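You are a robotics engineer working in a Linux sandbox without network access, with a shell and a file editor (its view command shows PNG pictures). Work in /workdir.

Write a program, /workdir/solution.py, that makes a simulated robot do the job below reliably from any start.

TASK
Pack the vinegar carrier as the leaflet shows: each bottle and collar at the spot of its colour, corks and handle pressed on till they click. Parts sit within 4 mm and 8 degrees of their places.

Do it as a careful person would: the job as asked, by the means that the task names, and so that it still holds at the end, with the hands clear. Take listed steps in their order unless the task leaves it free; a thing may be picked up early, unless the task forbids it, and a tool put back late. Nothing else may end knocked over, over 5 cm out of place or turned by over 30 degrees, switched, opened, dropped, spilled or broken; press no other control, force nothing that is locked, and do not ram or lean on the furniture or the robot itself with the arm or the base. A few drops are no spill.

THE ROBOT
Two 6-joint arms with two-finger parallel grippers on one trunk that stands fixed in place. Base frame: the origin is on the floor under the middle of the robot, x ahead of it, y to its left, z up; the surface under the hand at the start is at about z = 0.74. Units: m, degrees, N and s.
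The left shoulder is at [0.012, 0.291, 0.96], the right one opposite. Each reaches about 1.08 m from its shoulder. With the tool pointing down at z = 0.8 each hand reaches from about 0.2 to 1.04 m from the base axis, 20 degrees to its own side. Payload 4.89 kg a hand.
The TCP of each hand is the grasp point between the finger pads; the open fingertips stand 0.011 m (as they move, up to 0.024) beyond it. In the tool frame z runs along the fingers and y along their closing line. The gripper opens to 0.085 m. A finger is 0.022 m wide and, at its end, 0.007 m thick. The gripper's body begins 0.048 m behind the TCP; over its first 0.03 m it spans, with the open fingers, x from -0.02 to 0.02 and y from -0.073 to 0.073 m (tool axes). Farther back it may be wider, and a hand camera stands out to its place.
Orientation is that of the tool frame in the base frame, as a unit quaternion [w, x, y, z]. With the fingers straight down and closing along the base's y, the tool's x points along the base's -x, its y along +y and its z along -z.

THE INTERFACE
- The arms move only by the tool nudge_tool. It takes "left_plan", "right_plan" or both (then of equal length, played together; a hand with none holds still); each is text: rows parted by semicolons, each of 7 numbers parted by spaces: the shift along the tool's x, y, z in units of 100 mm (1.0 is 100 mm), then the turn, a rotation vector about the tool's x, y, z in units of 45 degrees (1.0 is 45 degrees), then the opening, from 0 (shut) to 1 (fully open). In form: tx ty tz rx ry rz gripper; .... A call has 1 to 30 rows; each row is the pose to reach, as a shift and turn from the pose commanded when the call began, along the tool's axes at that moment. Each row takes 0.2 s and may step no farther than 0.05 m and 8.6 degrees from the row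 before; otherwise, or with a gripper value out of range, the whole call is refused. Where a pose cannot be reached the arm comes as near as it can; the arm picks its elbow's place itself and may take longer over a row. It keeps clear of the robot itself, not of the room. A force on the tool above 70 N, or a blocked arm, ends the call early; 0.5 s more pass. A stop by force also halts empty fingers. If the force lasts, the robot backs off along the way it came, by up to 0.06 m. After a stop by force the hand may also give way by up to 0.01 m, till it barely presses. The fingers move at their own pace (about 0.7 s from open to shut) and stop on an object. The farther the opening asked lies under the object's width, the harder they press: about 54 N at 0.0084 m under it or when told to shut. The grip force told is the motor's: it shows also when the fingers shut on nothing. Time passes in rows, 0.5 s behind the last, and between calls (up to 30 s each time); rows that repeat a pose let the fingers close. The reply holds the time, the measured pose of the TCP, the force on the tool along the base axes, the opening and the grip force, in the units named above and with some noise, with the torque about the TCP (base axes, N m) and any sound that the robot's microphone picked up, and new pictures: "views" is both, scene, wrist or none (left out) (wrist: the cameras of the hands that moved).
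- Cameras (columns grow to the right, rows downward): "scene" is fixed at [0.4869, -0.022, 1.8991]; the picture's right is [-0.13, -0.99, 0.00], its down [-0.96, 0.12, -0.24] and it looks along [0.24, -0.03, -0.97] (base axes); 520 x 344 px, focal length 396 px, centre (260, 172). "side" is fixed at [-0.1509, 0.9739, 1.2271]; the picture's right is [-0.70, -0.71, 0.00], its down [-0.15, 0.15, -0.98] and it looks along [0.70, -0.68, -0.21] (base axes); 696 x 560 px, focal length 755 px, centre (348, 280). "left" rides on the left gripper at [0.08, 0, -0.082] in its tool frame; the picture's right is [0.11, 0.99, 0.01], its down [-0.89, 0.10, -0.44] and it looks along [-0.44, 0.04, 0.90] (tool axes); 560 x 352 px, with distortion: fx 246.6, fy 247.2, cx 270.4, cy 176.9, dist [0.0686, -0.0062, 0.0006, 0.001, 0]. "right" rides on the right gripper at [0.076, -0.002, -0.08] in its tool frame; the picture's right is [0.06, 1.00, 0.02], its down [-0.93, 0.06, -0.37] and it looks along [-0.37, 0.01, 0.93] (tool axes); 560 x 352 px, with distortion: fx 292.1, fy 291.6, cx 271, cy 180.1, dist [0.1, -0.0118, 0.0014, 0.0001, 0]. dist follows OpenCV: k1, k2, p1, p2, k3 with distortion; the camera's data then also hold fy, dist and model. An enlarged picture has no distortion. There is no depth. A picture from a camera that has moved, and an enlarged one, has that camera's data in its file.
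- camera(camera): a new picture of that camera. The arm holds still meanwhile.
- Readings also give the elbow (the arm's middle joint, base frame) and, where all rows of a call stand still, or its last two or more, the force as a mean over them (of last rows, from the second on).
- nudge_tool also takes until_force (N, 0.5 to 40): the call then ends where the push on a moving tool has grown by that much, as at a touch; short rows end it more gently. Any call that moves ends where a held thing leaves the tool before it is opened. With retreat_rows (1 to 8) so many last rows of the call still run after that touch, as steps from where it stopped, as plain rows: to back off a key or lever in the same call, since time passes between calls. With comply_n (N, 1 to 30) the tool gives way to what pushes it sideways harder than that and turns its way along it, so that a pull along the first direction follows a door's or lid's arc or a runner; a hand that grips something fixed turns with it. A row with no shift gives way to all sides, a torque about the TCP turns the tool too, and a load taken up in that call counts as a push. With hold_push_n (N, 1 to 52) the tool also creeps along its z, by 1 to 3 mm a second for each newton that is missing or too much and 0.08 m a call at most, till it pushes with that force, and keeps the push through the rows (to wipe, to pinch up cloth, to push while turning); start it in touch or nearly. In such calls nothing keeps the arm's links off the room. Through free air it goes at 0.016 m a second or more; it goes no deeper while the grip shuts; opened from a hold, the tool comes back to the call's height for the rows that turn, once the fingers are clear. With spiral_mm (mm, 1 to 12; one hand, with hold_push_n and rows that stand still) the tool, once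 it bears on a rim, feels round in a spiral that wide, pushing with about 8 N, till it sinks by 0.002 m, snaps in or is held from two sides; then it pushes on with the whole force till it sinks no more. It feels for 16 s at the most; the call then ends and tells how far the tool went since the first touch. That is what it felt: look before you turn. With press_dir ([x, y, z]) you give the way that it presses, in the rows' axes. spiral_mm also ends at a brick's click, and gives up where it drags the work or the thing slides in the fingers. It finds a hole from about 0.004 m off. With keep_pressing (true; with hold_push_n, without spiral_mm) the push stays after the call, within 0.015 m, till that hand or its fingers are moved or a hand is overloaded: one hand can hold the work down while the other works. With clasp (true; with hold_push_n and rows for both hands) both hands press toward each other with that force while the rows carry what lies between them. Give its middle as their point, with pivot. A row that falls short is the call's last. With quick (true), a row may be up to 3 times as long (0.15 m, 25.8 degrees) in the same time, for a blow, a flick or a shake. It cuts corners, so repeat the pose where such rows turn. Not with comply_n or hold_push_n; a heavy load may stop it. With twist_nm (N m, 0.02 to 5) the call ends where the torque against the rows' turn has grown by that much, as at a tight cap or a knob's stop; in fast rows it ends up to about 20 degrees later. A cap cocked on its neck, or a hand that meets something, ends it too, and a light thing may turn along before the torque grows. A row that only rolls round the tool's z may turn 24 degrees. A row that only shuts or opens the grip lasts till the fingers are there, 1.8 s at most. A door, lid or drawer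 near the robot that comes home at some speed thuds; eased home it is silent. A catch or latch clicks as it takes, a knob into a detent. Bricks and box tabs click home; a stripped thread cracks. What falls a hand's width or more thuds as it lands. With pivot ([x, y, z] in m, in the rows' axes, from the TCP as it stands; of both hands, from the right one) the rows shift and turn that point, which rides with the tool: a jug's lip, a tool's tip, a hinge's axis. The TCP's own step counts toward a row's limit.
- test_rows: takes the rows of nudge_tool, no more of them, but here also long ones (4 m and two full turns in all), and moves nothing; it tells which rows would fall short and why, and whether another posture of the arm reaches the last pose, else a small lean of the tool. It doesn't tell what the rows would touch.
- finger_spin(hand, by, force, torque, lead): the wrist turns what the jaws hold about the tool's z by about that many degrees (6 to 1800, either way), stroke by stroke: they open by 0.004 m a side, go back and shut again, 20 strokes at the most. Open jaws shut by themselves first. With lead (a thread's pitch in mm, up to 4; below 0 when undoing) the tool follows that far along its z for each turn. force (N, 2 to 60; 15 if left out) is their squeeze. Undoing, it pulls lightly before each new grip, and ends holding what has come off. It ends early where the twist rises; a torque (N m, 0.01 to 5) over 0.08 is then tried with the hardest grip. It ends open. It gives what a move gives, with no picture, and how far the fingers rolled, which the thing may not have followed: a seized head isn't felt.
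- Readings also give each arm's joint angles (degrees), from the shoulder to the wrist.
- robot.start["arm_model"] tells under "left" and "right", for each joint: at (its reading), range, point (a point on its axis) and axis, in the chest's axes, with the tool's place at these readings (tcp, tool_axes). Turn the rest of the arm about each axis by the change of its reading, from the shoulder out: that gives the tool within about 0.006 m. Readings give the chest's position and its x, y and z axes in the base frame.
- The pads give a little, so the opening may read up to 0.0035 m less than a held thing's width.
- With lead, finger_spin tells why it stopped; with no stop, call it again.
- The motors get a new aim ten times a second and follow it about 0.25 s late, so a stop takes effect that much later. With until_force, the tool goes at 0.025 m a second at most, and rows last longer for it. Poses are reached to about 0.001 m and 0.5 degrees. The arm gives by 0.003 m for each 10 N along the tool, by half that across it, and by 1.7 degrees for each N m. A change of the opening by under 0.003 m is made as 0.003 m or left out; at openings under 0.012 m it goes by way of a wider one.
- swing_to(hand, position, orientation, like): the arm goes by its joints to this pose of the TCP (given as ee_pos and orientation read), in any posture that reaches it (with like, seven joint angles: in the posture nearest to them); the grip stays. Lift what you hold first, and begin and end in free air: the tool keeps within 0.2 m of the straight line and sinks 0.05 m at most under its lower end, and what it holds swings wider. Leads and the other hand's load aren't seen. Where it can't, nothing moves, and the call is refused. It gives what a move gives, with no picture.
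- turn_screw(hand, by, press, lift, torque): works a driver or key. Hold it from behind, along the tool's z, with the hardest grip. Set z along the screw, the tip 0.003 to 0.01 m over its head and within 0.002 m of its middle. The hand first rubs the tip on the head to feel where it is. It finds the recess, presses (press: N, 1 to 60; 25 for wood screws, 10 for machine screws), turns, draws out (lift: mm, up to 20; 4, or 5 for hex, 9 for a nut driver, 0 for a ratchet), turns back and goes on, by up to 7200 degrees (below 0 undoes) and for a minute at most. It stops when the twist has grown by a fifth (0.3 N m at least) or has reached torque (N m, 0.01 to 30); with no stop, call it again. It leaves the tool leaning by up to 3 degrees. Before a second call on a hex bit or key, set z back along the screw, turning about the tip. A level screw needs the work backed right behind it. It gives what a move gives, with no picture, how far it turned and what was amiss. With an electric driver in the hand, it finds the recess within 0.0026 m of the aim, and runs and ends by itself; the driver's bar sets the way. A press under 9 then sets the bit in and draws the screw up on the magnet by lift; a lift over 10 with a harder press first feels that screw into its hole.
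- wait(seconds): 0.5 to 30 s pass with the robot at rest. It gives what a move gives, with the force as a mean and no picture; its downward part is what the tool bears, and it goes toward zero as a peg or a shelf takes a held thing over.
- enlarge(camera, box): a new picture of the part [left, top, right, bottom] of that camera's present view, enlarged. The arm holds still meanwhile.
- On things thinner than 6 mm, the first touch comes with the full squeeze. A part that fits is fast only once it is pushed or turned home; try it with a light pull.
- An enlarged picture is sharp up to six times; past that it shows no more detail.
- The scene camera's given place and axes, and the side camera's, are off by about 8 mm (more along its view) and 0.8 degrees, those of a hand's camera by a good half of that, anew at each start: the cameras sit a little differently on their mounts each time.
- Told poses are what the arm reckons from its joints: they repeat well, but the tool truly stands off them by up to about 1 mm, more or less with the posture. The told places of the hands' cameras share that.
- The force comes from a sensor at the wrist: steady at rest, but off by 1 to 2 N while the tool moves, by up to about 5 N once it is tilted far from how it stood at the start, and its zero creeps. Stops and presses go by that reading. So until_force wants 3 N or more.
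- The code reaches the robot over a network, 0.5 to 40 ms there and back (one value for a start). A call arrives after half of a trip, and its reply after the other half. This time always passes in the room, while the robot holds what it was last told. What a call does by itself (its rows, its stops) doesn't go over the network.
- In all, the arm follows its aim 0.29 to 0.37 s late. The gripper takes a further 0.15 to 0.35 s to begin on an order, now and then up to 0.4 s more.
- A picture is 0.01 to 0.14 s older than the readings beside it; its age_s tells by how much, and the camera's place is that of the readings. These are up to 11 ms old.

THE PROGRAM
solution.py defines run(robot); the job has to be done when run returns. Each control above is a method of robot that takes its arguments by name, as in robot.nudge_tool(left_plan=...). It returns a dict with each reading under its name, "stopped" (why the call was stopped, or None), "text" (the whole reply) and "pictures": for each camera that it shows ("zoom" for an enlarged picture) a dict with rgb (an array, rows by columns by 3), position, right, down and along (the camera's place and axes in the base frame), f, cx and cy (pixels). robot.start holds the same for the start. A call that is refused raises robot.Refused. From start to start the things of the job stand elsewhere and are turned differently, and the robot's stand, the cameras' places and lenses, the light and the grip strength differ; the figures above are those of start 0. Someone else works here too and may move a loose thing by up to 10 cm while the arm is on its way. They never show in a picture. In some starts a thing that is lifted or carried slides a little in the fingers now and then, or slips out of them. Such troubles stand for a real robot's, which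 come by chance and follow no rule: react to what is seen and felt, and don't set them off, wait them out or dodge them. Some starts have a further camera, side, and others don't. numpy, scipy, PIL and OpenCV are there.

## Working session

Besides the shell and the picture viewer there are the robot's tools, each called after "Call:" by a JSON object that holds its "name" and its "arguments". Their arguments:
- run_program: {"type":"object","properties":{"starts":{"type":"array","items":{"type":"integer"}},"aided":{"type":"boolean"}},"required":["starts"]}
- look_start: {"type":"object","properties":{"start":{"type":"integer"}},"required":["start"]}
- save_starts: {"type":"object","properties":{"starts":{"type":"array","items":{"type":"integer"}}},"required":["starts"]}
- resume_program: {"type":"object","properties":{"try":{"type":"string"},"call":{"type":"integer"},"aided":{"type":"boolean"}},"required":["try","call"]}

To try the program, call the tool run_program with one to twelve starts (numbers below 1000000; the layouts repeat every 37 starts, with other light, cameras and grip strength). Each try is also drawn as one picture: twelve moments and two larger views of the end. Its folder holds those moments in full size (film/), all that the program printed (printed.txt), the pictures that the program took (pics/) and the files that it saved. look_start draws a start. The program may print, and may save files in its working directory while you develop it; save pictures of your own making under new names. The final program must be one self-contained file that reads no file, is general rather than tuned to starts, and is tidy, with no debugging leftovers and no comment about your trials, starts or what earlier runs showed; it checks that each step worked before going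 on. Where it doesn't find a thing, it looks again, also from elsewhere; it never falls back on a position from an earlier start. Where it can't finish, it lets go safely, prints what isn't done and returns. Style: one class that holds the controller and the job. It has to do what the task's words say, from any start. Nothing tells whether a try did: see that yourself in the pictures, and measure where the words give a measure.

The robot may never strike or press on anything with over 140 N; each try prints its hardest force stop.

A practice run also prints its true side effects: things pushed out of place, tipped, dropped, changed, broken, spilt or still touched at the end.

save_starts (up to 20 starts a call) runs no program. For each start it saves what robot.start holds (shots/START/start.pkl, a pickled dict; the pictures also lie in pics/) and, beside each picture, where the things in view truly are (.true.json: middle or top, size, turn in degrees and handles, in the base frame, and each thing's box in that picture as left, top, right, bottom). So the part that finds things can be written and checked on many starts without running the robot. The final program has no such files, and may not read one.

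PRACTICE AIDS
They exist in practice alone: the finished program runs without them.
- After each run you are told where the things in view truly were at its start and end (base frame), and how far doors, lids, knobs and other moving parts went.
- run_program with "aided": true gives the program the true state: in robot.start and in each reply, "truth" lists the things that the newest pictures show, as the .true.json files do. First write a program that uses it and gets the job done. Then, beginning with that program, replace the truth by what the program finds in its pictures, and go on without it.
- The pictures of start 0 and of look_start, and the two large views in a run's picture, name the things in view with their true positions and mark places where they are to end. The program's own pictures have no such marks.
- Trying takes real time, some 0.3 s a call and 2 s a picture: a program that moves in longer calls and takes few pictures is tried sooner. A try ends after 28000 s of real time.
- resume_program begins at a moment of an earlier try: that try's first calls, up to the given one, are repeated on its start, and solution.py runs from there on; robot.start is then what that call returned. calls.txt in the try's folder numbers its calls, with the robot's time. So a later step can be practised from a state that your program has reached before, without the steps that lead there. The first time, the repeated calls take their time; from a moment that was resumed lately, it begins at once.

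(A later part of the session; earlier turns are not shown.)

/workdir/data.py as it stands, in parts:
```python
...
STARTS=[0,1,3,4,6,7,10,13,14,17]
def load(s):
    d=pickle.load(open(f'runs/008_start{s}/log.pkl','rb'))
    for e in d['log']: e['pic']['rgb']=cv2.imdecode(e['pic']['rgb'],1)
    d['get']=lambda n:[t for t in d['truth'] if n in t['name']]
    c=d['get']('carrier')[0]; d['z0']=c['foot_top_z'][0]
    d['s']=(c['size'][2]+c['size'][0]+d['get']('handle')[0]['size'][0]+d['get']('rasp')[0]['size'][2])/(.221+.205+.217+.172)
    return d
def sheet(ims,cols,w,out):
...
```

```bash
cd /workdir && ls && cat src/a_shapes.py
```

```text
data.py
dbg.py
e1.py
e2.py
e3.py
e4.py
e5.py
lib0.py
mont.py
mont2.py
pics
runs
sheet.py
shots
solution.py
src
start0
t1.py
t2.py
t3.py
t4.py
v
"""Packs the vinegar carrier: bottles, collars, corks, handle.

Things are found by fitting their outlines to the edges in the pictures: first in the
scene camera, then from close by in the hand cameras, whose mounts are measured on the
carrier. Lengths are in metres and angles in degrees; a pose is a 4 x 4 matrix.
"""
from types import SimpleNamespace

import cv2
import numpy as np
from scipy.spatial import ConvexHull
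from scipy.spatial.transform import Rotation

MM = 0.001
HANDS = ("left", "right")
COLOURS = ("red", "green", "yellow")

# Proportions of the kit; its common scale is measured at each start.
FLOOR, WALL, POST_TOP, PEG_TOP = 8 * MM, 60 * MM, 205 * MM, 221 * MM
CELL_PITCH, POST_AT = 62 * MM, 96.5 * MM
BOTTLE_RADIUS, BOTTLE_HEIGHT, NECK_FOOT, COLLAR_SEAT = 26 * MM, 172 * MM, 136 * MM, 134 * MM
COLLAR_HEIGHT, CORK_STEM, CORK_HEIGHT, HANDLE_HEIGHT = 16 * MM, 16 * MM, 28 * MM, 16 * MM


# ---------------------------------------------------------------- poses

def pose_of(place=(0, 0, 0), turn=(0, 0, 0)):
    """Pose from a position and a rotation vector."""
    pose = np.eye(4)
    pose[:3, :3] = cv2.Rodrigues(np.radians(np.asarray(turn, float)))[0]
    pose[:3, 3] = place
    return pose


def inverse(pose):
    return np.linalg.inv(pose)


def apply(pose, points):
    return np.asarray(points) @ pose[:3, :3].T + pose[:3, 3]


def shifted(pose, shift):
    return pose_of(shift) @ pose


def at_height(pose, z):
    return shifted(pose, (0, 0, z - pose[2, 3]))


def turn_of(pose):
    return Rotation.from_matrix(pose[:3, :3]).as_rotvec(degrees=True)


def bearing(vector):
    return float(np.degrees(np.arctan2(vector[1], vector[0])))


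def toward(angle):
    return np.array([np.cos(np.radians(angle)), np.sin(np.radians(angle)), 0.0])


def wrapped(angle, period=360):
    return (angle + period / 2) % period - period / 2


def tilt_of(pose):
    return float(np.degrees(np.arccos(np.clip(pose[2, 2], -1, 1))))


def length(vectors):
    return np.linalg.norm(vectors, axis=-1)


def unit(vectors):
    return vectors / (length(vectors)[..., None] + 1e-12)


def grid(xs, ys):
    return np.array([(x, y, 0.0) for x in xs for y in ys])


def disc(radius, step):
    """Level offsets on a grid within a radius, nearest first."""
    ticks = np.arange(-(radius // step), radius // step + 1) * step
    offsets = grid(ticks, ticks)
    offsets = offsets[length(offsets) <= radius + 1e-9]
    return offsets[np.argsort(length(offsets), kind="stable")]


# ---------------------------------------------------------------- shapes (built in mm)

def solid(corners):
    """Convex body, as its corners and its bounding planes."""
    corners = np.asarray(corners, float) * MM
    planes = np.unique(ConvexHull(corners).equations.round(7), axis=0)
    return SimpleNamespace(corners=corners, planes=planes)


def block(xs, ys, zs):
    return solid([(x, y, z) for x in xs for y in ys for z in zs])


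def ring(radius, z, x=0.0, count=36):
    """Points and tangents of a level circle."""
    angles = np.arange(count) * 2 * np.pi / count
    cos, sin = np.cos(angles), np.sin(angles)
    return np.c_[x + radius * cos, radius * sin, z + 0 * cos, -sin, cos, 0 * cos]


def polyline(*corners, step=5.0):
    """Points and tangents along straight edges."""
    parts = []
    for a, b in zip(np.array(corners[:-1], float), np.array(corners[1:], float)):
        count = max(3, int(length(b - a) / step))
        along = (np.arange(count)[:, None] + 1) / (count + 1)
        parts.append(np.c_[a + along * (b - a), np.tile(unit(b - a), (count, 1))])
    return np.vstack(parts)


def turned(*profile, x=0.0):
    """Convex body of revolution from (radius, z) pairs."""
    return solid(np.vstack([ring(radius, z, x, 20)[:, :3] for radius, z in profile]))


def shape(solids, edges, skin, flanks=()):
    """Bodies, sharp edges, points that bear the thing's colour, and conical faces
    (x, lower radius, lower z, upper radius, upper z, samples) whose outline depends on the eye."""
    corners = np.vstack([body.corners for body in solids])
    return SimpleNamespace(solids=solids, edges=np.vstack(edges) * [MM, MM, MM, 1, 1, 1],
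                           skin=np.vstack(skin)[:, :3] * MM, flanks=flanks, corners=corners,
                           middle=(corners.min(0) + corners.max(0)) / 2)


def carrier_shape(L=102.5, li=90.3, W=33.8, wi=29.3, H=62.2, hd=60, tw=13.8, top=204.6, d0=29.3, d1=33.5, hk=66.5, pr=4.9, pt=3.6, pz=218, ptop=221, px=96.4, W0=33.3):
    solids, edges, skin, flanks = [block((-L, L), (-W0, W0), (0, 8))], [], [], []
    for side in (-1, 1):
        inner, outer, peg = side * li, side * L, side * px
        gable = [(-W0, 0), (-W, hk), (-tw, top), (tw, top), (W, hk), (W0, 0)]
        solids += [solid([(x, y, z) for x in (inner, outer) for y, z in gable]),
                   block((-li, li), (side * wi, side * W), (8, H)),
                   block((side * d0, side * d1), (-wi, wi), (0, hd)),
                   turned((pr, top), (pr, pz), (pt, ptop), x=peg)]
        edges += [polyline(*[(outer, y, z) for y, z in gable + gable[:1]]),
                  polyline(*[(inner, y, z) for y, z in gable[1:-1]]),
                  polyline((-L, side * W0, 0), (L, side * W0, 0), step=8),
                  ring(pt, ptop, peg, 10)]
        edges += [polyline((inner, y, top), (outer, y, top)) for y in (-tw, tw)]
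        edges += [polyline((-li, side * y, H), (li, side * y, H)) for y in (wi, W)]
        edges += [polyline((side * x, -wi, hd), (side * x, wi, hd)) for x in (d0, d1)]
        skin += [polyline((-li, side * 31, H), (li, side * 31, H), step=25),
                 polyline((peg, 0, 40), (peg, 0, top), step=25)]
        flanks.append((peg, pr, top, pr, pz, 3))
    return shape(solids, edges, skin, flanks)


def bottle_shape(R=26, zs=110.3, zn=136.5, rn=12.4, ri=10.4, ht=172):
    return shape([turned((R, 0), (R, zs), (rn, zn)), turned((rn, zn), (rn, ht))],
                 [ring(rn, ht), ring(ri, ht), ring(R, zs), ring(R, 2, count=16)],
                 [ring(21, 121, count=16)],
                 [(0, R, 10, R, zs, 12), (0, R, zs, rn, zn, 4), (0, rn, zn, rn, ht, 8)])


def collar_shape(ro=16.5, ri=13.5):
    return shape([turned((ro, 0), (ro, 16))], [ring(ro, 16), ring(ri, 16), ring(ro, 0, count=24)],
                 [ring(15, 16, count=16)], [(0, ro, 0, ro, 16, 3)])


def cork_shape(r=15, rt=13.5, zc=26, zh=17, rs=9):
    return shape([turned((r, zh), (r, zc), (rt, 28)), turned((rs, 0), (rs, zh))],
                 [ring(r, zc), ring(r, zh), ring(rt, 28, count=18), ring(rs, 0, count=18)],
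                 [ring(10, 28, count=10), ring(4, 28, count=4)],
                 [(0, r, zh, r, zc, 3), (0, rs, 0, rs, zh, 3)])


def bar_shape(half_length, half_width, height, holes, hole_radius):
    corners = [(-half_length, -half_width), (half_length, -half_width),
               (half_length, half_width), (-half_length, half_width)]
    edges = [ring(hole_radius, height, x, 20) for x in holes]
    for index, (a, b) in enumerate(zip(corners, corners[1:] + corners[:1])):
        edges += [polyline((*a, height), (*b, height), step=2.5 if index % 2 else 6),
                  polyline((*a, 0), (*b, 0), step=10)]
    skin = [polyline((-half_length, y, height), (half_length, y, height), step=18)
            for y in (-0.6 * half_width, 0.6 * half_width)]
    return shape([block((-half_length, half_length), (-half_width, half_width), (0, height))], edges, skin)


SHAPES = {"carrier": carrier_shape(), "bottle": bottle_shape(), "collar": collar_shape(),
          "cork": cork_shape(), "handle": bar_shape(108.5, 12, 16, (-96.5, 96.5), 5.3),
          "rack": bar_shape(70, 20, 20, (-46, 0, 46), 9.5)}


def placed(bodies, pose, scale=1.0):
    """The bodies of a shape in the base frame."""
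    result = []
    for body in bodies:
        normals = body.planes[:, :3] @ pose[:3, :3].T
        result.append(SimpleNamespace(corners=apply(pose, body.corners * scale),
                                      planes=np.c_[normals, body.planes[:, 3] * scale - normals @ pose[:3, 3]]))
    return result


def hidden(points, eye, bodies):
    """Which points have one of the bodies between them and the eye."""
    result = np.zeros(len(points), bool)
    for body in bodies:
        outside = points @ body.planes[:, :3].T + body.planes[:, 3] + 0.15 * MM
        rate = (eye - points) @ body.planes[:, :3].T + 1e-12
        crossing = -outside / rate
        enters = np.where(rate < 0, crossing, 0).max(1).clip(min=0)
        leaves = np.where(rate > 0, crossing, 1).min(1).clip(max=1)
        result |= enters < leaves
    return result


def outline(model, eye):
    """Points and tangents of the edges that show from the eye, all in the shape's frame."""
    parts = [model.edges]
    for *cone, count in model.flanks:
        x, r0, z0, r1, z1 = np.array(cone) * MM
        off = eye[:2] - (x, 0)
        cosine = (r0 + (r1 - r0) * (eye[2] - z0) / (z1 - z0)) / (length(off) + 1e-9)
        if abs(cosine) < 0.9:
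            for side in (-1, 1):
                out = toward(bearing(off) + side * np.degrees(np.arccos(cosine)))
                a, b = out * r0 + (x, 0, z0), out * r1 + (x, 0, z1)
                along = (np.arange(count)[:, None] + 0.5) / count
                parts.append(np.c_[a + along * (b - a), np.tile(unit(b - a), (count, 1))])
    edges = np.vstack(parts)
    edges = edges[length(np.cross(edges[:, 3:], unit(eye - edges[:, :3]))) > 0.15]
    return edges[~hidden(edges[:, :3], eye, model.solids)]
```

```bash
cd /workdir && cat src/b_vision.py && cat data.py dbg.py sheet.py
```

```text
# ---------------------------------------------------------------- pictures

def camera_pose(picture):
    pose = pose_of(picture["position"])
    axes = np.array([picture["right"], picture["down"], picture["along"]], float).T
    pose[:3, :3] = Rotation.from_matrix(axes).as_matrix()
    return pose


def make_view(picture, mount, blinds=()):
    """A picture made ready for measuring. Its layers are brightness and two colour contrasts.
    `mount` corrects the camera's told pose; `blinds` block the sight."""
    rgb, f, centre = np.asarray(picture["rgb"]), picture["f"], np.array([picture["cx"], picture["cy"]])
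    if picture.get("dist") is not None:
        lens = np.array([[f, 0, centre[0]], [0, picture["fy"], centre[1]], [0, 0, 1]])
        ideal = np.array([[f, 0, centre[0]], [0, f, centre[1]], [0, 0, 1]])
        maps = cv2.initUndistortRectifyMap(lens, np.array(picture["dist"], float), None, ideal,
                                           rgb.shape[1::-1], cv2.CV_32FC1)
        rgb = cv2.remap(rgb, *maps, cv2.INTER_LINEAR, borderMode=cv2.BORDER_REPLICATE)
    red, green, blue = cv2.split(cv2.GaussianBlur(rgb.astype(np.float32), (0, 0), 0.9))
    layers = cv2.merge([(red + green + blue) / 3, 2 * (red - green), 0.75 * (red + green) - 1.5 * blue])
    told = camera_pose(picture)
    return SimpleNamespace(rgb=rgb, layers=layers, f=f, centre=centre - 0.5, size=np.array(rgb.shape[1::-1]),
                           told=told, pose=told @ mount, blinds=list(blinds), cache={})


def project(view, points, pose=None):
    pose = view.pose if pose is None else pose
    local = (points - pose[:3, 3]) @ pose[:3, :3]
    return view.centre + view.f * local[..., :2] / local[..., 2:].clip(min=0.01)


def rays(view, pixels):
    flat = (np.asarray(pixels, float) - view.centre) / view.f
    return np.concatenate([flat, np.ones_like(flat[..., :1])], -1) @ view.pose[:3, :3].T


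def on_level(view, pixels, z):
    """Where the pixels' rays meet a level plane."""
    along = rays(view, pixels)
    return view.pose[:3, 3] + along * (z - view.pose[2, 3]) / along[..., 2:].clip(max=-0.05)


def pixels_per_metre(view, points):
    return view.f / ((points - view.pose[:3, 3]) @ view.pose[:3, 2]).clip(min=0.01)


def in_frame(view, pixels, margin=3):
    return ((pixels >= margin) & (pixels < view.size - margin)).all(-1)


def sample(image, pixels):
    """Interpolated values at a two-dimensional array of pixels."""
    pixels = pixels.astype(np.float32)
    return np.concatenate([cv2.remap(image, pixels[start:start + 30000], None, cv2.INTER_LINEAR,
                                     borderMode=cv2.BORDER_REPLICATE)
                           for start in range(0, len(pixels), 30000)])


def without_border(image):
    image[[0, -1]] = 0
    image[:, [0, -1]] = 0
    return image


def edge_noise(view):
    """Size of the layers' slope where there is no edge."""
    if "noise" not in view.cache:
        slope = (view.layers[::3, 2:] - view.layers[::3, :-2]) / 2
        view.cache["noise"] = float(np.median(length(slope))) + 0.1
    return view.cache["noise"]


def edge_field(view, blur):
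    """Edge directions as double-angle vectors, about 1 long on any clear edge, spread over `blur` pixels."""
    blur = max(0.5, round(2 * blur) / 2)
    if blur not in view.cache:
        gx, gy = (cv2.Sobel(view.layers, cv2.CV_32F, *order, scale=1 / 8) for order in ((1, 0), (0, 1)))
        xx, yy, xy = (gx * gx).sum(2), (gy * gy).sum(2), (gx * gy).sum(2)
        tensor = cv2.GaussianBlur(cv2.merge([xx - yy, 2 * xy, xx + yy]), (0, 0), blur)
        floor = (3.5 * edge_noise(view)) ** 2
        field = cv2.GaussianBlur(tensor[..., :2] / (tensor[..., 2:] + floor), (0, 0), blur / 2)
        view.cache[blur] = without_border(field)
    return view.cache[blur]


def visible_edges(view, model, pose, scale, bodies=()):
    """Outline points (shape's frame, unscaled) that the view shows, with pixels and unit normals."""
    eye = view.pose[:3, 3]
    edges = outline(model, apply(inverse(pose), eye) / scale)
    points = apply(pose, edges[:, :3] * scale)
    pixels = project(view, points)
    along = unit(project(view, points + 0.1 * MM * edges[:, 3:] @ pose[:3, :3].T) - pixels)
    shown = in_frame(view, pixels) & ~hidden(points, eye, [*view.blinds, *bodies])
    return SimpleNamespace(points=edges[shown, :3], pixels=pixels[shown], share=shown.mean(),
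                           normals=along[shown][:, ::-1] * (1, -1),
                           density=pixels_per_metre(view, points[shown]))


def match_edges(view, edges, reach):
    """Looks across each outline point, within `reach` metres, for the picture's edge.
    Adds where it is (`found`), how far off in pixels (`off`) and how clear, 0 to 1."""
    span = np.maximum(reach * edges.density, 2.0)[:, None]
    steps = np.linspace(-1, 1, 2 * int(min(span.max(), 30) * 1.5) + 3)
    across = edges.normals[:, None]
    line = edges.pixels[:, None] + (steps * span)[..., None] * across

    def slope(direction):
        return length(sample(view.layers, line + direction) - sample(view.layers, line - direction)) / 2

    strength, sideways = slope(across), slope(across[..., ::-1] * (1, -1))
    before, here, after = strength[:, :-2], strength[:, 1:-1], strength[:, 2:]
    clear = (here - 1.5 * sideways[:, 1:-1]).clip(min=0) * (here >= before) * (here > after)
    rows, best = np.arange(len(line)), (np.sqrt(clear) * (1 - 0.7 * steps[1:-1] ** 2)).argmax(1)
    a, b, c = before[rows, best], here[rows, best], after[rows, best]
    between = (0.5 * (a - c) / np.minimum(a - 2 * b + c, -1e-9)).clip(-0.5, 0.5)
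    edges.off = (steps[best + 1] + between * (steps[1] - steps[0])) * span[:, 0]
    edges.found = edges.pixels + edges.off[:, None] * edges.normals
    edges.clear = (clear[rows, best] / (2 * edge_noise(view)) - 0.25).clip(0, 1)
    return edges


def fit(views, model, pose, scale, slack, bodies=(), reaches=(3, 2, 1.2, 0.8, 0.6), mount_slack=None):
    """Draws a shape's outline onto the edges in the views.

    `slack` tells how far the guess may be off: shift along x, y, z (mm), turn about them, and
    size (percent); 0 holds a value fixed. With `mount_slack` (mm, degrees) the camera's mount
    is fitted too, and the views' poses are corrected. `support` in the result is the share of
    the visible outline that lies on an edge."""
    slack = np.r_[slack, np.repeat(mount_slack or (0, 0), 3)].astype(float)
    free, values = np.flatnonzero(slack), np.zeros(13)
    pivot = apply(pose, model.middle * scale)
    cameras = [view.pose for view in views]

    def state(v):
        return (pose_of(pivot + v[:3] * MM, v[3:6]) @ shifted(pose, -pivot), scale * (1 + v[6] / 100),
                pose_of(v[7:10] * MM, v[10:]))

    def matches(reach):
        where, size, mount = state(values)
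        result = []
        for view, camera in zip(views, cameras):
            view.pose = camera @ mount
            edges = visible_edges(view, model, where, size, bodies)
            if len(edges.points) >= 8:
                edges.tolerance = np.maximum(0.3 * reach * MM * edges.density, 0.5)
                result.append((view, camera, match_edges(view, edges, reach * MM)))
        return result

    def misses(v, pairs):
        where, size, mount = state(v)
        return np.concatenate([((project(view, apply(where, e.points * size), camera @ mount) - e.found)
                                * e.normals).sum(1) / e.tolerance for view, camera, e in pairs])

    for reach in reaches:
        pairs = matches(reach)
        if not pairs or not len(free):
            break
        clear = np.concatenate([edges.clear for _, _, edges in pairs])
        miss = misses(values, pairs)
        slopes = np.stack([(misses(values + 0.01 * np.eye(13)[k], pairs) - miss) / 0.01 for k in free], 1)
        step = np.zeros(len(free))
        for _ in range(5):
            weighted = slopes.T * clear / (1 + (miss + slopes @ step) ** 2)
            step = -np.linalg.solve(weighted @ slopes + np.diag(slack[free] ** -2),
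                                    weighted @ miss + values[free] * slack[free] ** -2)
        values[free] += step
    shown = [edges for _, _, edges in matches(0.8)]
    hits = [e.clear * (np.abs(e.off) < np.maximum(0.6 * MM * e.density, 1.0)) for e in shown]
    where, size, mount = state(values)
    return SimpleNamespace(pose=where, scale=size, mount=mount, shown=shown,
                           support=float(np.concatenate(hits).mean()) if hits else 0.0,
                           share=max([edges.share for edges in shown], default=0.0))


def edge_scores(view, model, pose, scale, offsets, step, bodies=()):
    """How well the outline lies along edges when the thing is shifted by each offset."""
    edges = visible_edges(view, model, pose, scale, bodies)
    if edges.share < 0.2:
        return np.zeros(len(offsets))
    thin = slice(None, None, 1 + len(edges.points) // 160)
    points, (nx, ny) = apply(pose, edges.points[thin] * scale), edges.normals[thin].T
    field = edge_field(view, 0.4 * step * np.median(edges.density))
    found = sample(field, project(view, points + offsets[:, None]))
    return (found * np.c_[nx * nx - ny * ny, 2 * nx * ny]).sum(2).mean(1)


def search(view, model, pose, scale, radius, step, turns=(0,), bodies=()):
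    """The pose near a guess, shifted level and turned about the vertical, that suits the edges best."""
    offsets = disc(radius, step)
    best = (-np.inf, pose)
    for turn in turns:
        start = pose_of(pose[:3, 3], (0, 0, turn)) @ shifted(pose, -pose[:3, 3])
        scores = edge_scores(view, model, start, scale, offsets, step, bodies)
        if scores.max() > best[0]:
            best = (scores.max(), shifted(start, offsets[scores.argmax()]))
    return best[1]
import pickle,glob,cv2,numpy as np
STARTS=[0,1,3,4,6,7,10,13,14,17]
def load(s):
    d=pickle.load(open(f'runs/008_start{s}/log.pkl','rb'))
    for e in d['log']: e['pic']['rgb']=cv2.imdecode(e['pic']['rgb'],1)
    d['get']=lambda n:[t for t in d['truth'] if n in t['name']]
    c=d['get']('carrier')[0]; d['z0']=c['foot_top_z'][0]
    d['s']=(c['size'][2]+c['size'][0]+d['get']('handle')[0]['size'][0]+d['get']('rasp')[0]['size'][2])/(.221+.205+.217+.172)
    return d
def sheet(ims,cols,w,out):
    ims=[cv2.resize(im,(w,int(im.shape[0]*w/im.shape[1])),interpolation=cv2.INTER_AREA) for im in ims]
    rows=[]
    for i in range(0,len(ims),cols):
        g=ims[i:i+cols]; h=max(a.shape[0] for a in g); r=np.zeros((h,w*cols,3),np.uint8)
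        for k,a in enumerate(g): r[:a.shape[0],k*w:(k+1)*w]=a if a.ndim==3 else a[...,None]
        rows.append(r)
    cv2.imwrite(out,np.vstack(rows)[...,::-1])
import cv2,numpy as np
def draw(view,shown_list,gain=1.3):
    im=(view.rgb.astype(float)*gain).clip(0,255).astype(np.uint8).copy()
    for e in shown_list:
        ok=e.clear*(np.abs(e.off)<np.maximum(0.0006*e.density,1))>0.5
        for p,o in zip(e.pixels,ok): cv2.circle(im,(int(round(p[0]*16)),int(round(p[1]*16))),20,(0,255,255) if o else (255,0,255),-1,cv2.LINE_AA,4)
    return im
import sys,glob,numpy as np,cv2
# sheet.py out cols width files...
out,cols,w=sys.argv[1],int(sys.argv[2]),int(sys.argv[3]); fs=sys.argv[4:]
ims=[]
for f in fs:
    im=cv2.imread(f); im=cv2.resize(im,(w,int(im.shape[0]*w/im.shape[1])),interpolation=cv2.INTER_AREA if w<im.shape[1] else cv2.INTER_CUBIC)
    cv2.putText(im,f.split('/')[-1][:-4],(3,14),0,0.5,(0,255,255),1); ims.append(im)
rows=[]
for i in range(0,len(ims),cols):
    g=ims[i:i+cols]; h=max(a.shape[0] for a in g); r=np.zeros((h,w*cols,3),np.uint8)
    for k,a in enumerate(g): r[:a.shape[0],k*w:(k+1)*w]=a
    rows.append(r)
cv2.imwrite(out,np.vstack(rows))
```

```bash
cd /workdir && cat lib0.py && cat t1.py && cat solution.py && ls runs
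```

```text
import numpy as np, pickle
from scipy.spatial.transform import Rotation as Rot
def down(yaw, lean=0.0):
    """camera looks toward heading yaw (deg)"""
    R0=np.array([[-1,0,0],[0,1,0],[0,0,-1.]])
    return Rot.from_euler('z',yaw,degrees=True).as_matrix()@Rot.from_euler('y',-lean,degrees=True).as_matrix()@R0
class B:
    def __init__(s,robot):
        s.r=robot; s.st=dict(robot.start); s.grip={h:min(1,s.st[h+'_opening']/0.085) for h in('left','right')}; s.log=[]
        for h in s.grip:
            if s.st[h+'_grip_force']>10: s.grip[h]=0
    def pose(s,h):
        q=s.st[h+'_orientation']
        return np.array(s.st[h+'_ee_pos']),Rot.from_quat([q[1],q[2],q[3],q[0]]).as_matrix()
    def move(s,h,p=None,R=None,g=None,step=0.04,hold=0,n=None,say=False,**kw):
        if g is not None: s.grip[h]=g
        while True:
            p0,R0=s.pose(h)
            p1=p0 if p is None else np.array(p,float); R1=R0 if R is None else R
            d=R0.T@(p1-p0); w=Rot.from_matrix(R0.T@R1).as_rotvec(degrees=True)
            N=n or max(1,int(np.ceil(np.linalg.norm(d)/step)),int(np.ceil(np.linalg.norm(w)/8)))
            fr=[(i+1)/N for i in range(N)]+[1]*hold
            rows=';'.join(' '.join('%.5f'%v for v in [*(d*f*10),*(w*f/45),s.grip[h]]) for f in fr[:30])
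            r=s.r.nudge_tool(**{h+'_plan':rows},**kw); s.st.update(r)
            if say or r['stopped']: s.say(h,r)
            if len(fr)<=30 or r['stopped']: return r
    def say(s,h,r):
        print(' | '.join(l for l in r['text'].split('\n') if not l.startswith(('left' if h=='right' else 'right','chest')) and 'elbow' not in l),'STOP:',r['stopped'])
    def snap(s,cam,box=None,tag=''):
        r=s.r.camera(camera=cam) if box is None else s.r.enlarge(camera=cam,box=[int(v) for v in box])
        p=list(r['pictures'].values())[0]
        s.log.append(dict(tag=tag,cam=cam,pic=p,pose=s.pose(cam) if cam in s.grip else None,truth=r.get('truth')))
        return p
    def zoom(s,cam,P,rad,tag=''):
        c=s.r.start['pictures'][cam]
        pos=np.array(c['position']); A=np.array([c['right'],c['down'],c['along']])
        if cam in s.grip:
            q=s.r.start[cam+'_orientation']; R0=Rot.from_quat([q[1],q[2],q[3],q[0]]).as_matrix(); p0=np.array(s.r.start[cam+'_ee_pos'])
            p,R=s.pose(cam); pos=p+R@R0.T@(pos-p0); A=A@R0@R.T
        v=A@(np.array(P)-pos); u=c['cx']+c['f']*v[0]/v[2]; w=c['cy']+c['f']*v[1]/v[2]; k=c['f']*rad/v[2]
        H,W=c['rgb'].shape[:2]
        box=[max(0,u-k),max(0,w-k),min(W,u+k),min(H,w+k)]
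        try: return s.snap(cam,box,tag)
        except s.r.Refused as e: print('refused',box,e)
    def save(s): pickle.dump(s.log,open('log.pkl','wb'))
exec(open('src/a_shapes.py').read()+open('src/b_vision.py').read())
from data import *; from dbg import *; import time
np.set_printoptions(precision=2,suppress=True,linewidth=200)
def tpose(t,z0): return pose_of([*t['centre'][:2],z0],(0,0,t['yaw']))
def calib(d,h,model):
    V=[make_view(e['pic'],np.eye(4)) for e in d['log'] if e['tag']=='carrier' and e['cam']==h]
    P=tpose(d['get']('carrier')[0],d['z0'])
    r=fit(V,model,P,d['s'],(10,10,10,0,0,5,3),reaches=(10,8,6,4,3,2,1.5,1.2,1,1,0.8),mount_slack=(5,0.6))
    return V,r,P
if __name__=='__main__':
  ims=[]
  for s in STARTS:
    d=load(s)
    for h in HANDS:
        t=time.time(); V,r,P=calib(d,h,SHAPES['carrier'])
        print(s,h,'sup %.2f'%r.support,(r.pose-P)[:3,3]*1000,'yaw %.2f'%turn_of(inverse(P)@r.pose)[2],'sc %.4f'%(r.scale/d['s']),r.mount[:3,3]*1000,turn_of(r.mount),'%.1fs'%(time.time()-t))
        if s==6 : ims+=[draw(v,[e]) for v,e in zip(V,r.shown)][:2]
  sheet(ims,2,800,'v/a.png')
import numpy as np, pickle
from scipy.spatial.transform import Rotation as Rot
def down(yaw, lean=0.0):
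    """camera looks toward heading yaw (deg)"""
    R0=np.array([[-1,0,0],[0,1,0],[0,0,-1.]])
    return Rot.from_euler('z',yaw,degrees=True).as_matrix()@Rot.from_euler('y',-lean,degrees=True).as_matrix()@R0
class B:
    def __init__(s,robot):
        s.r=robot; s.st=dict(robot.start); s.grip={h:min(1,s.st[h+'_opening']/0.085) for h in('left','right')}; s.log=[]
        for h in s.grip:
            if s.st[h+'_grip_force']>10: s.grip[h]=0
    def pose(s,h):
        q=s.st[h+'_orientation']
        return np.array(s.st[h+'_ee_pos']),Rot.from_quat([q[1],q[2],q[3],q[0]]).as_matrix()
    def move(s,h,p=None,R=None,g=None,step=0.04,hold=0,n=None,say=False,**kw):
        if g is not None: s.grip[h]=g
        while True:
            p0,R0=s.pose(h)
            p1=p0 if p is None else np.array(p,float); R1=R0 if R is None else R
            d=R0.T@(p1-p0); w=Rot.from_matrix(R0.T@R1).as_rotvec(degrees=True)
            N=n or max(1,int(np.ceil(np.linalg.norm(d)/step)),int(np.ceil(np.linalg.norm(w)/8)))
            fr=[(i+1)/N for i in range(N)]+[1]*hold
            rows=';'.join(' '.join('%.5f'%v for v in [*(d*f*10),*(w*f/45),s.grip[h]]) for f in fr[:30])
            r=s.r.nudge_tool(**{h+'_plan':rows},**kw); s.st.update(r)
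            if say or r['stopped']: s.say(h,r)
            if len(fr)<=30 or r['stopped']: return r
    def say(s,h,r):
        print(' | '.join(l for l in r['text'].split('\n') if not l.startswith(('left' if h=='right' else 'right','chest')) and 'elbow' not in l),'STOP:',r['stopped'])
    def snap(s,cam,box=None,tag=''):
        r=s.r.camera(camera=cam) if box is None else s.r.enlarge(camera=cam,box=[int(v) for v in box])
        p=list(r['pictures'].values())[0]
        s.log.append(dict(tag=tag,cam=cam,pic=p,pose=s.pose(cam) if cam in s.grip else None,truth=r.get('truth')))
        return p
    def zoom(s,cam,P,rad,tag=''):
        c=s.r.start['pictures'][cam]
        pos=np.array(c['position']); A=np.array([c['right'],c['down'],c['along']])
        if cam in s.grip:
            q=s.r.start[cam+'_orientation']; R0=Rot.from_quat([q[1],q[2],q[3],q[0]]).as_matrix(); p0=np.array(s.r.start[cam+'_ee_pos'])
            p,R=s.pose(cam); pos=p+R@R0.T@(pos-p0); A=A@R0@R.T
        v=A@(np.array(P)-pos); u=c['cx']+c['f']*v[0]/v[2]; w=c['cy']+c['f']*v[1]/v[2]; k=c['f']*rad/v[2]
        H,W=c['rgb'].shape[:2]
        box=[max(0,u-k),max(0,w-k),min(W,u+k),min(H,w+k)]
        try: return s.snap(cam,box,tag)
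        except s.r.Refused as e: print('refused',box,e)
    def save(s): pickle.dump(s.log,open('log.pkl','wb'))
def run(robot):
    import cv2
    b=B(robot); b.say=lambda h,r:print('STOP',r['stopped'])
    b.move('left',[0.33,0.50,1.12],down(0)); b.move('right',[0.30,-0.42,1.12],down(0))
    b.snap('scene',tag='scene')
    T={}
    for t in robot.start['truth']+b.log[-1]['truth']: T[(t['name'],tuple(t['centre']))]=t
    T=list(T.values())
    for x in (0,160,320):
        for y in (0,106,212):
            b.snap('scene',[x,y,x+200,y+132],'tile')
    get=lambda n:[t for t in T if n in t['name']]
    c=get('carrier')[0]; C=np.array(c['centre']); z0=c['foot_top_z'][0]
    base={'left':np.array([0.06,0.42]),'right':np.array([0.06,-0.42])}
    def view(h,P,z,yaw,lean,back,rad,tag):
        P=np.array(P); d=P[:2]-base[h]; a=np.degrees(np.arctan2(d[1],d[0]))+yaw
        q=P[:2]-back*np.array([np.cos(np.radians(a)),np.sin(np.radians(a))])
        lim=np.hypot(np.sqrt(0.80**2-(z0+z+0.242-0.96)**2)+0.1,0.13)-(0.0 if abs(yaw)<70 else 0.005*lean)
        e=q-base[h]; q=base[h]+e*min(1,lim/np.linalg.norm(e))
        b.move(h,[*q,z0+z],down(a,lean))
        b.zoom(h,P,rad,tag)
    for h in ('left','right'):
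        for yaw,lean,back in ((0,20,0.10),(80,0,0.02),(-80,0,0.02),(0,-10,-0.04)):
            view(h,[C[0],C[1],z0+0.06],0.31,yaw,lean,back,0.16,'carrier')
        b.snap(h,tag='wide')
        if h=='left':
            for n in ('rasp','tarr','honey'):
                P=get(n)[0]['centre']
                for yaw in (-60,60):
                    view(h,[P[0],P[1],z0+0.12],0.29,yaw,0,0.02,0.07,n)
            b.move('left',[0.33,0.50,1.12],down(0))
        else:
            for t in get('collar')+get('cork')+get('handle'):
                view(h,t['centre'],0.29,0,0,0.0,0.13 if 'handle' in t['name'] else 0.06,t['name'])
    for e in b.log:
        e['pic']['rgb']=cv2.imencode('.png',e['pic']['rgb'])[1]
    st={k:v for k,v in robot.start.items() if k!='pictures'}
    st['pictures']={k:{a:v for a,v in p.items() if a!='rgb'} for k,p in robot.start['pictures'].items()}
    pickle.dump(dict(log=b.log,start=st,truth=T),open('log.pkl','wb'))
002_start0
003_start8
004_start16
005_start16
006_start16
007_start16
008_start0
008_start1
008_start10
008_start13
008_start14
008_start17
008_start3
008_start4
008_start6
008_start7
```

```bash
cd /workdir && cat > /tmp/a.py <<'E'
import sys; sys.path.insert(0,'.')
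from data import *
ims=[]
for s in STARTS[:6]:
    d=load(s); ims.append(d['log'][0]['pic']['rgb'])
sheet(ims,2,780,'v/a.png')
d=load(4)
sheet([e['pic']['rgb'] for e in d['log'] if e['tag']=='tile'],3,520,'v/b.png')
print([ (t['name'],np.round(t['centre'],3),np.round(t['size'],3)) for t in d['truth']])
print(d['truth'][0])
E
python3 /tmp/a.py
```

```text
[('bottle carrier', array([0.696, 0.085, 0.851]), array([0.199, 0.065, 0.215])), ('raspberry vinegar bottle', array([0.804, 0.423, 0.827]), array([0.05 , 0.05 , 0.167])), ('red neck collar', array([ 0.691, -0.23 ,  0.751]), array([0.032, 0.032, 0.016])), ('tarragon vinegar bottle', array([0.784, 0.283, 0.827]), array([0.05 , 0.05 , 0.167])), ('green neck collar', array([0.851, 0.045, 0.751]), array([0.032, 0.032, 0.016])), ('honey vinegar bottle', array([0.631, 0.436, 0.827]), array([0.05 , 0.05 , 0.167])), ('yellow neck collar', array([ 0.807, -0.278,  0.751]), array([0.032, 0.032, 0.016])), ('cork stopper', array([ 0.783, -0.176,  0.757]), array([0.029, 0.029, 0.027])), ('cork stopper', array([0.924, 0.171, 0.757]), array([0.029, 0.029, 0.027])), ('cork stopper', array([0.613, 0.061, 0.757]), array([0.029, 0.029, 0.027])), ('oak handle', array([ 0.885, -0.119,  0.751]), array([0.211, 0.023, 0.016]))]
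{'name': 'bottle carrier', 'centre': [0.696, 0.085, 0.851], 'size': [0.199, 0.065, 0.215], 'yaw': -74.0, 'tilt': 0, 'foot_top_z': [0.743, 0.958]}
```

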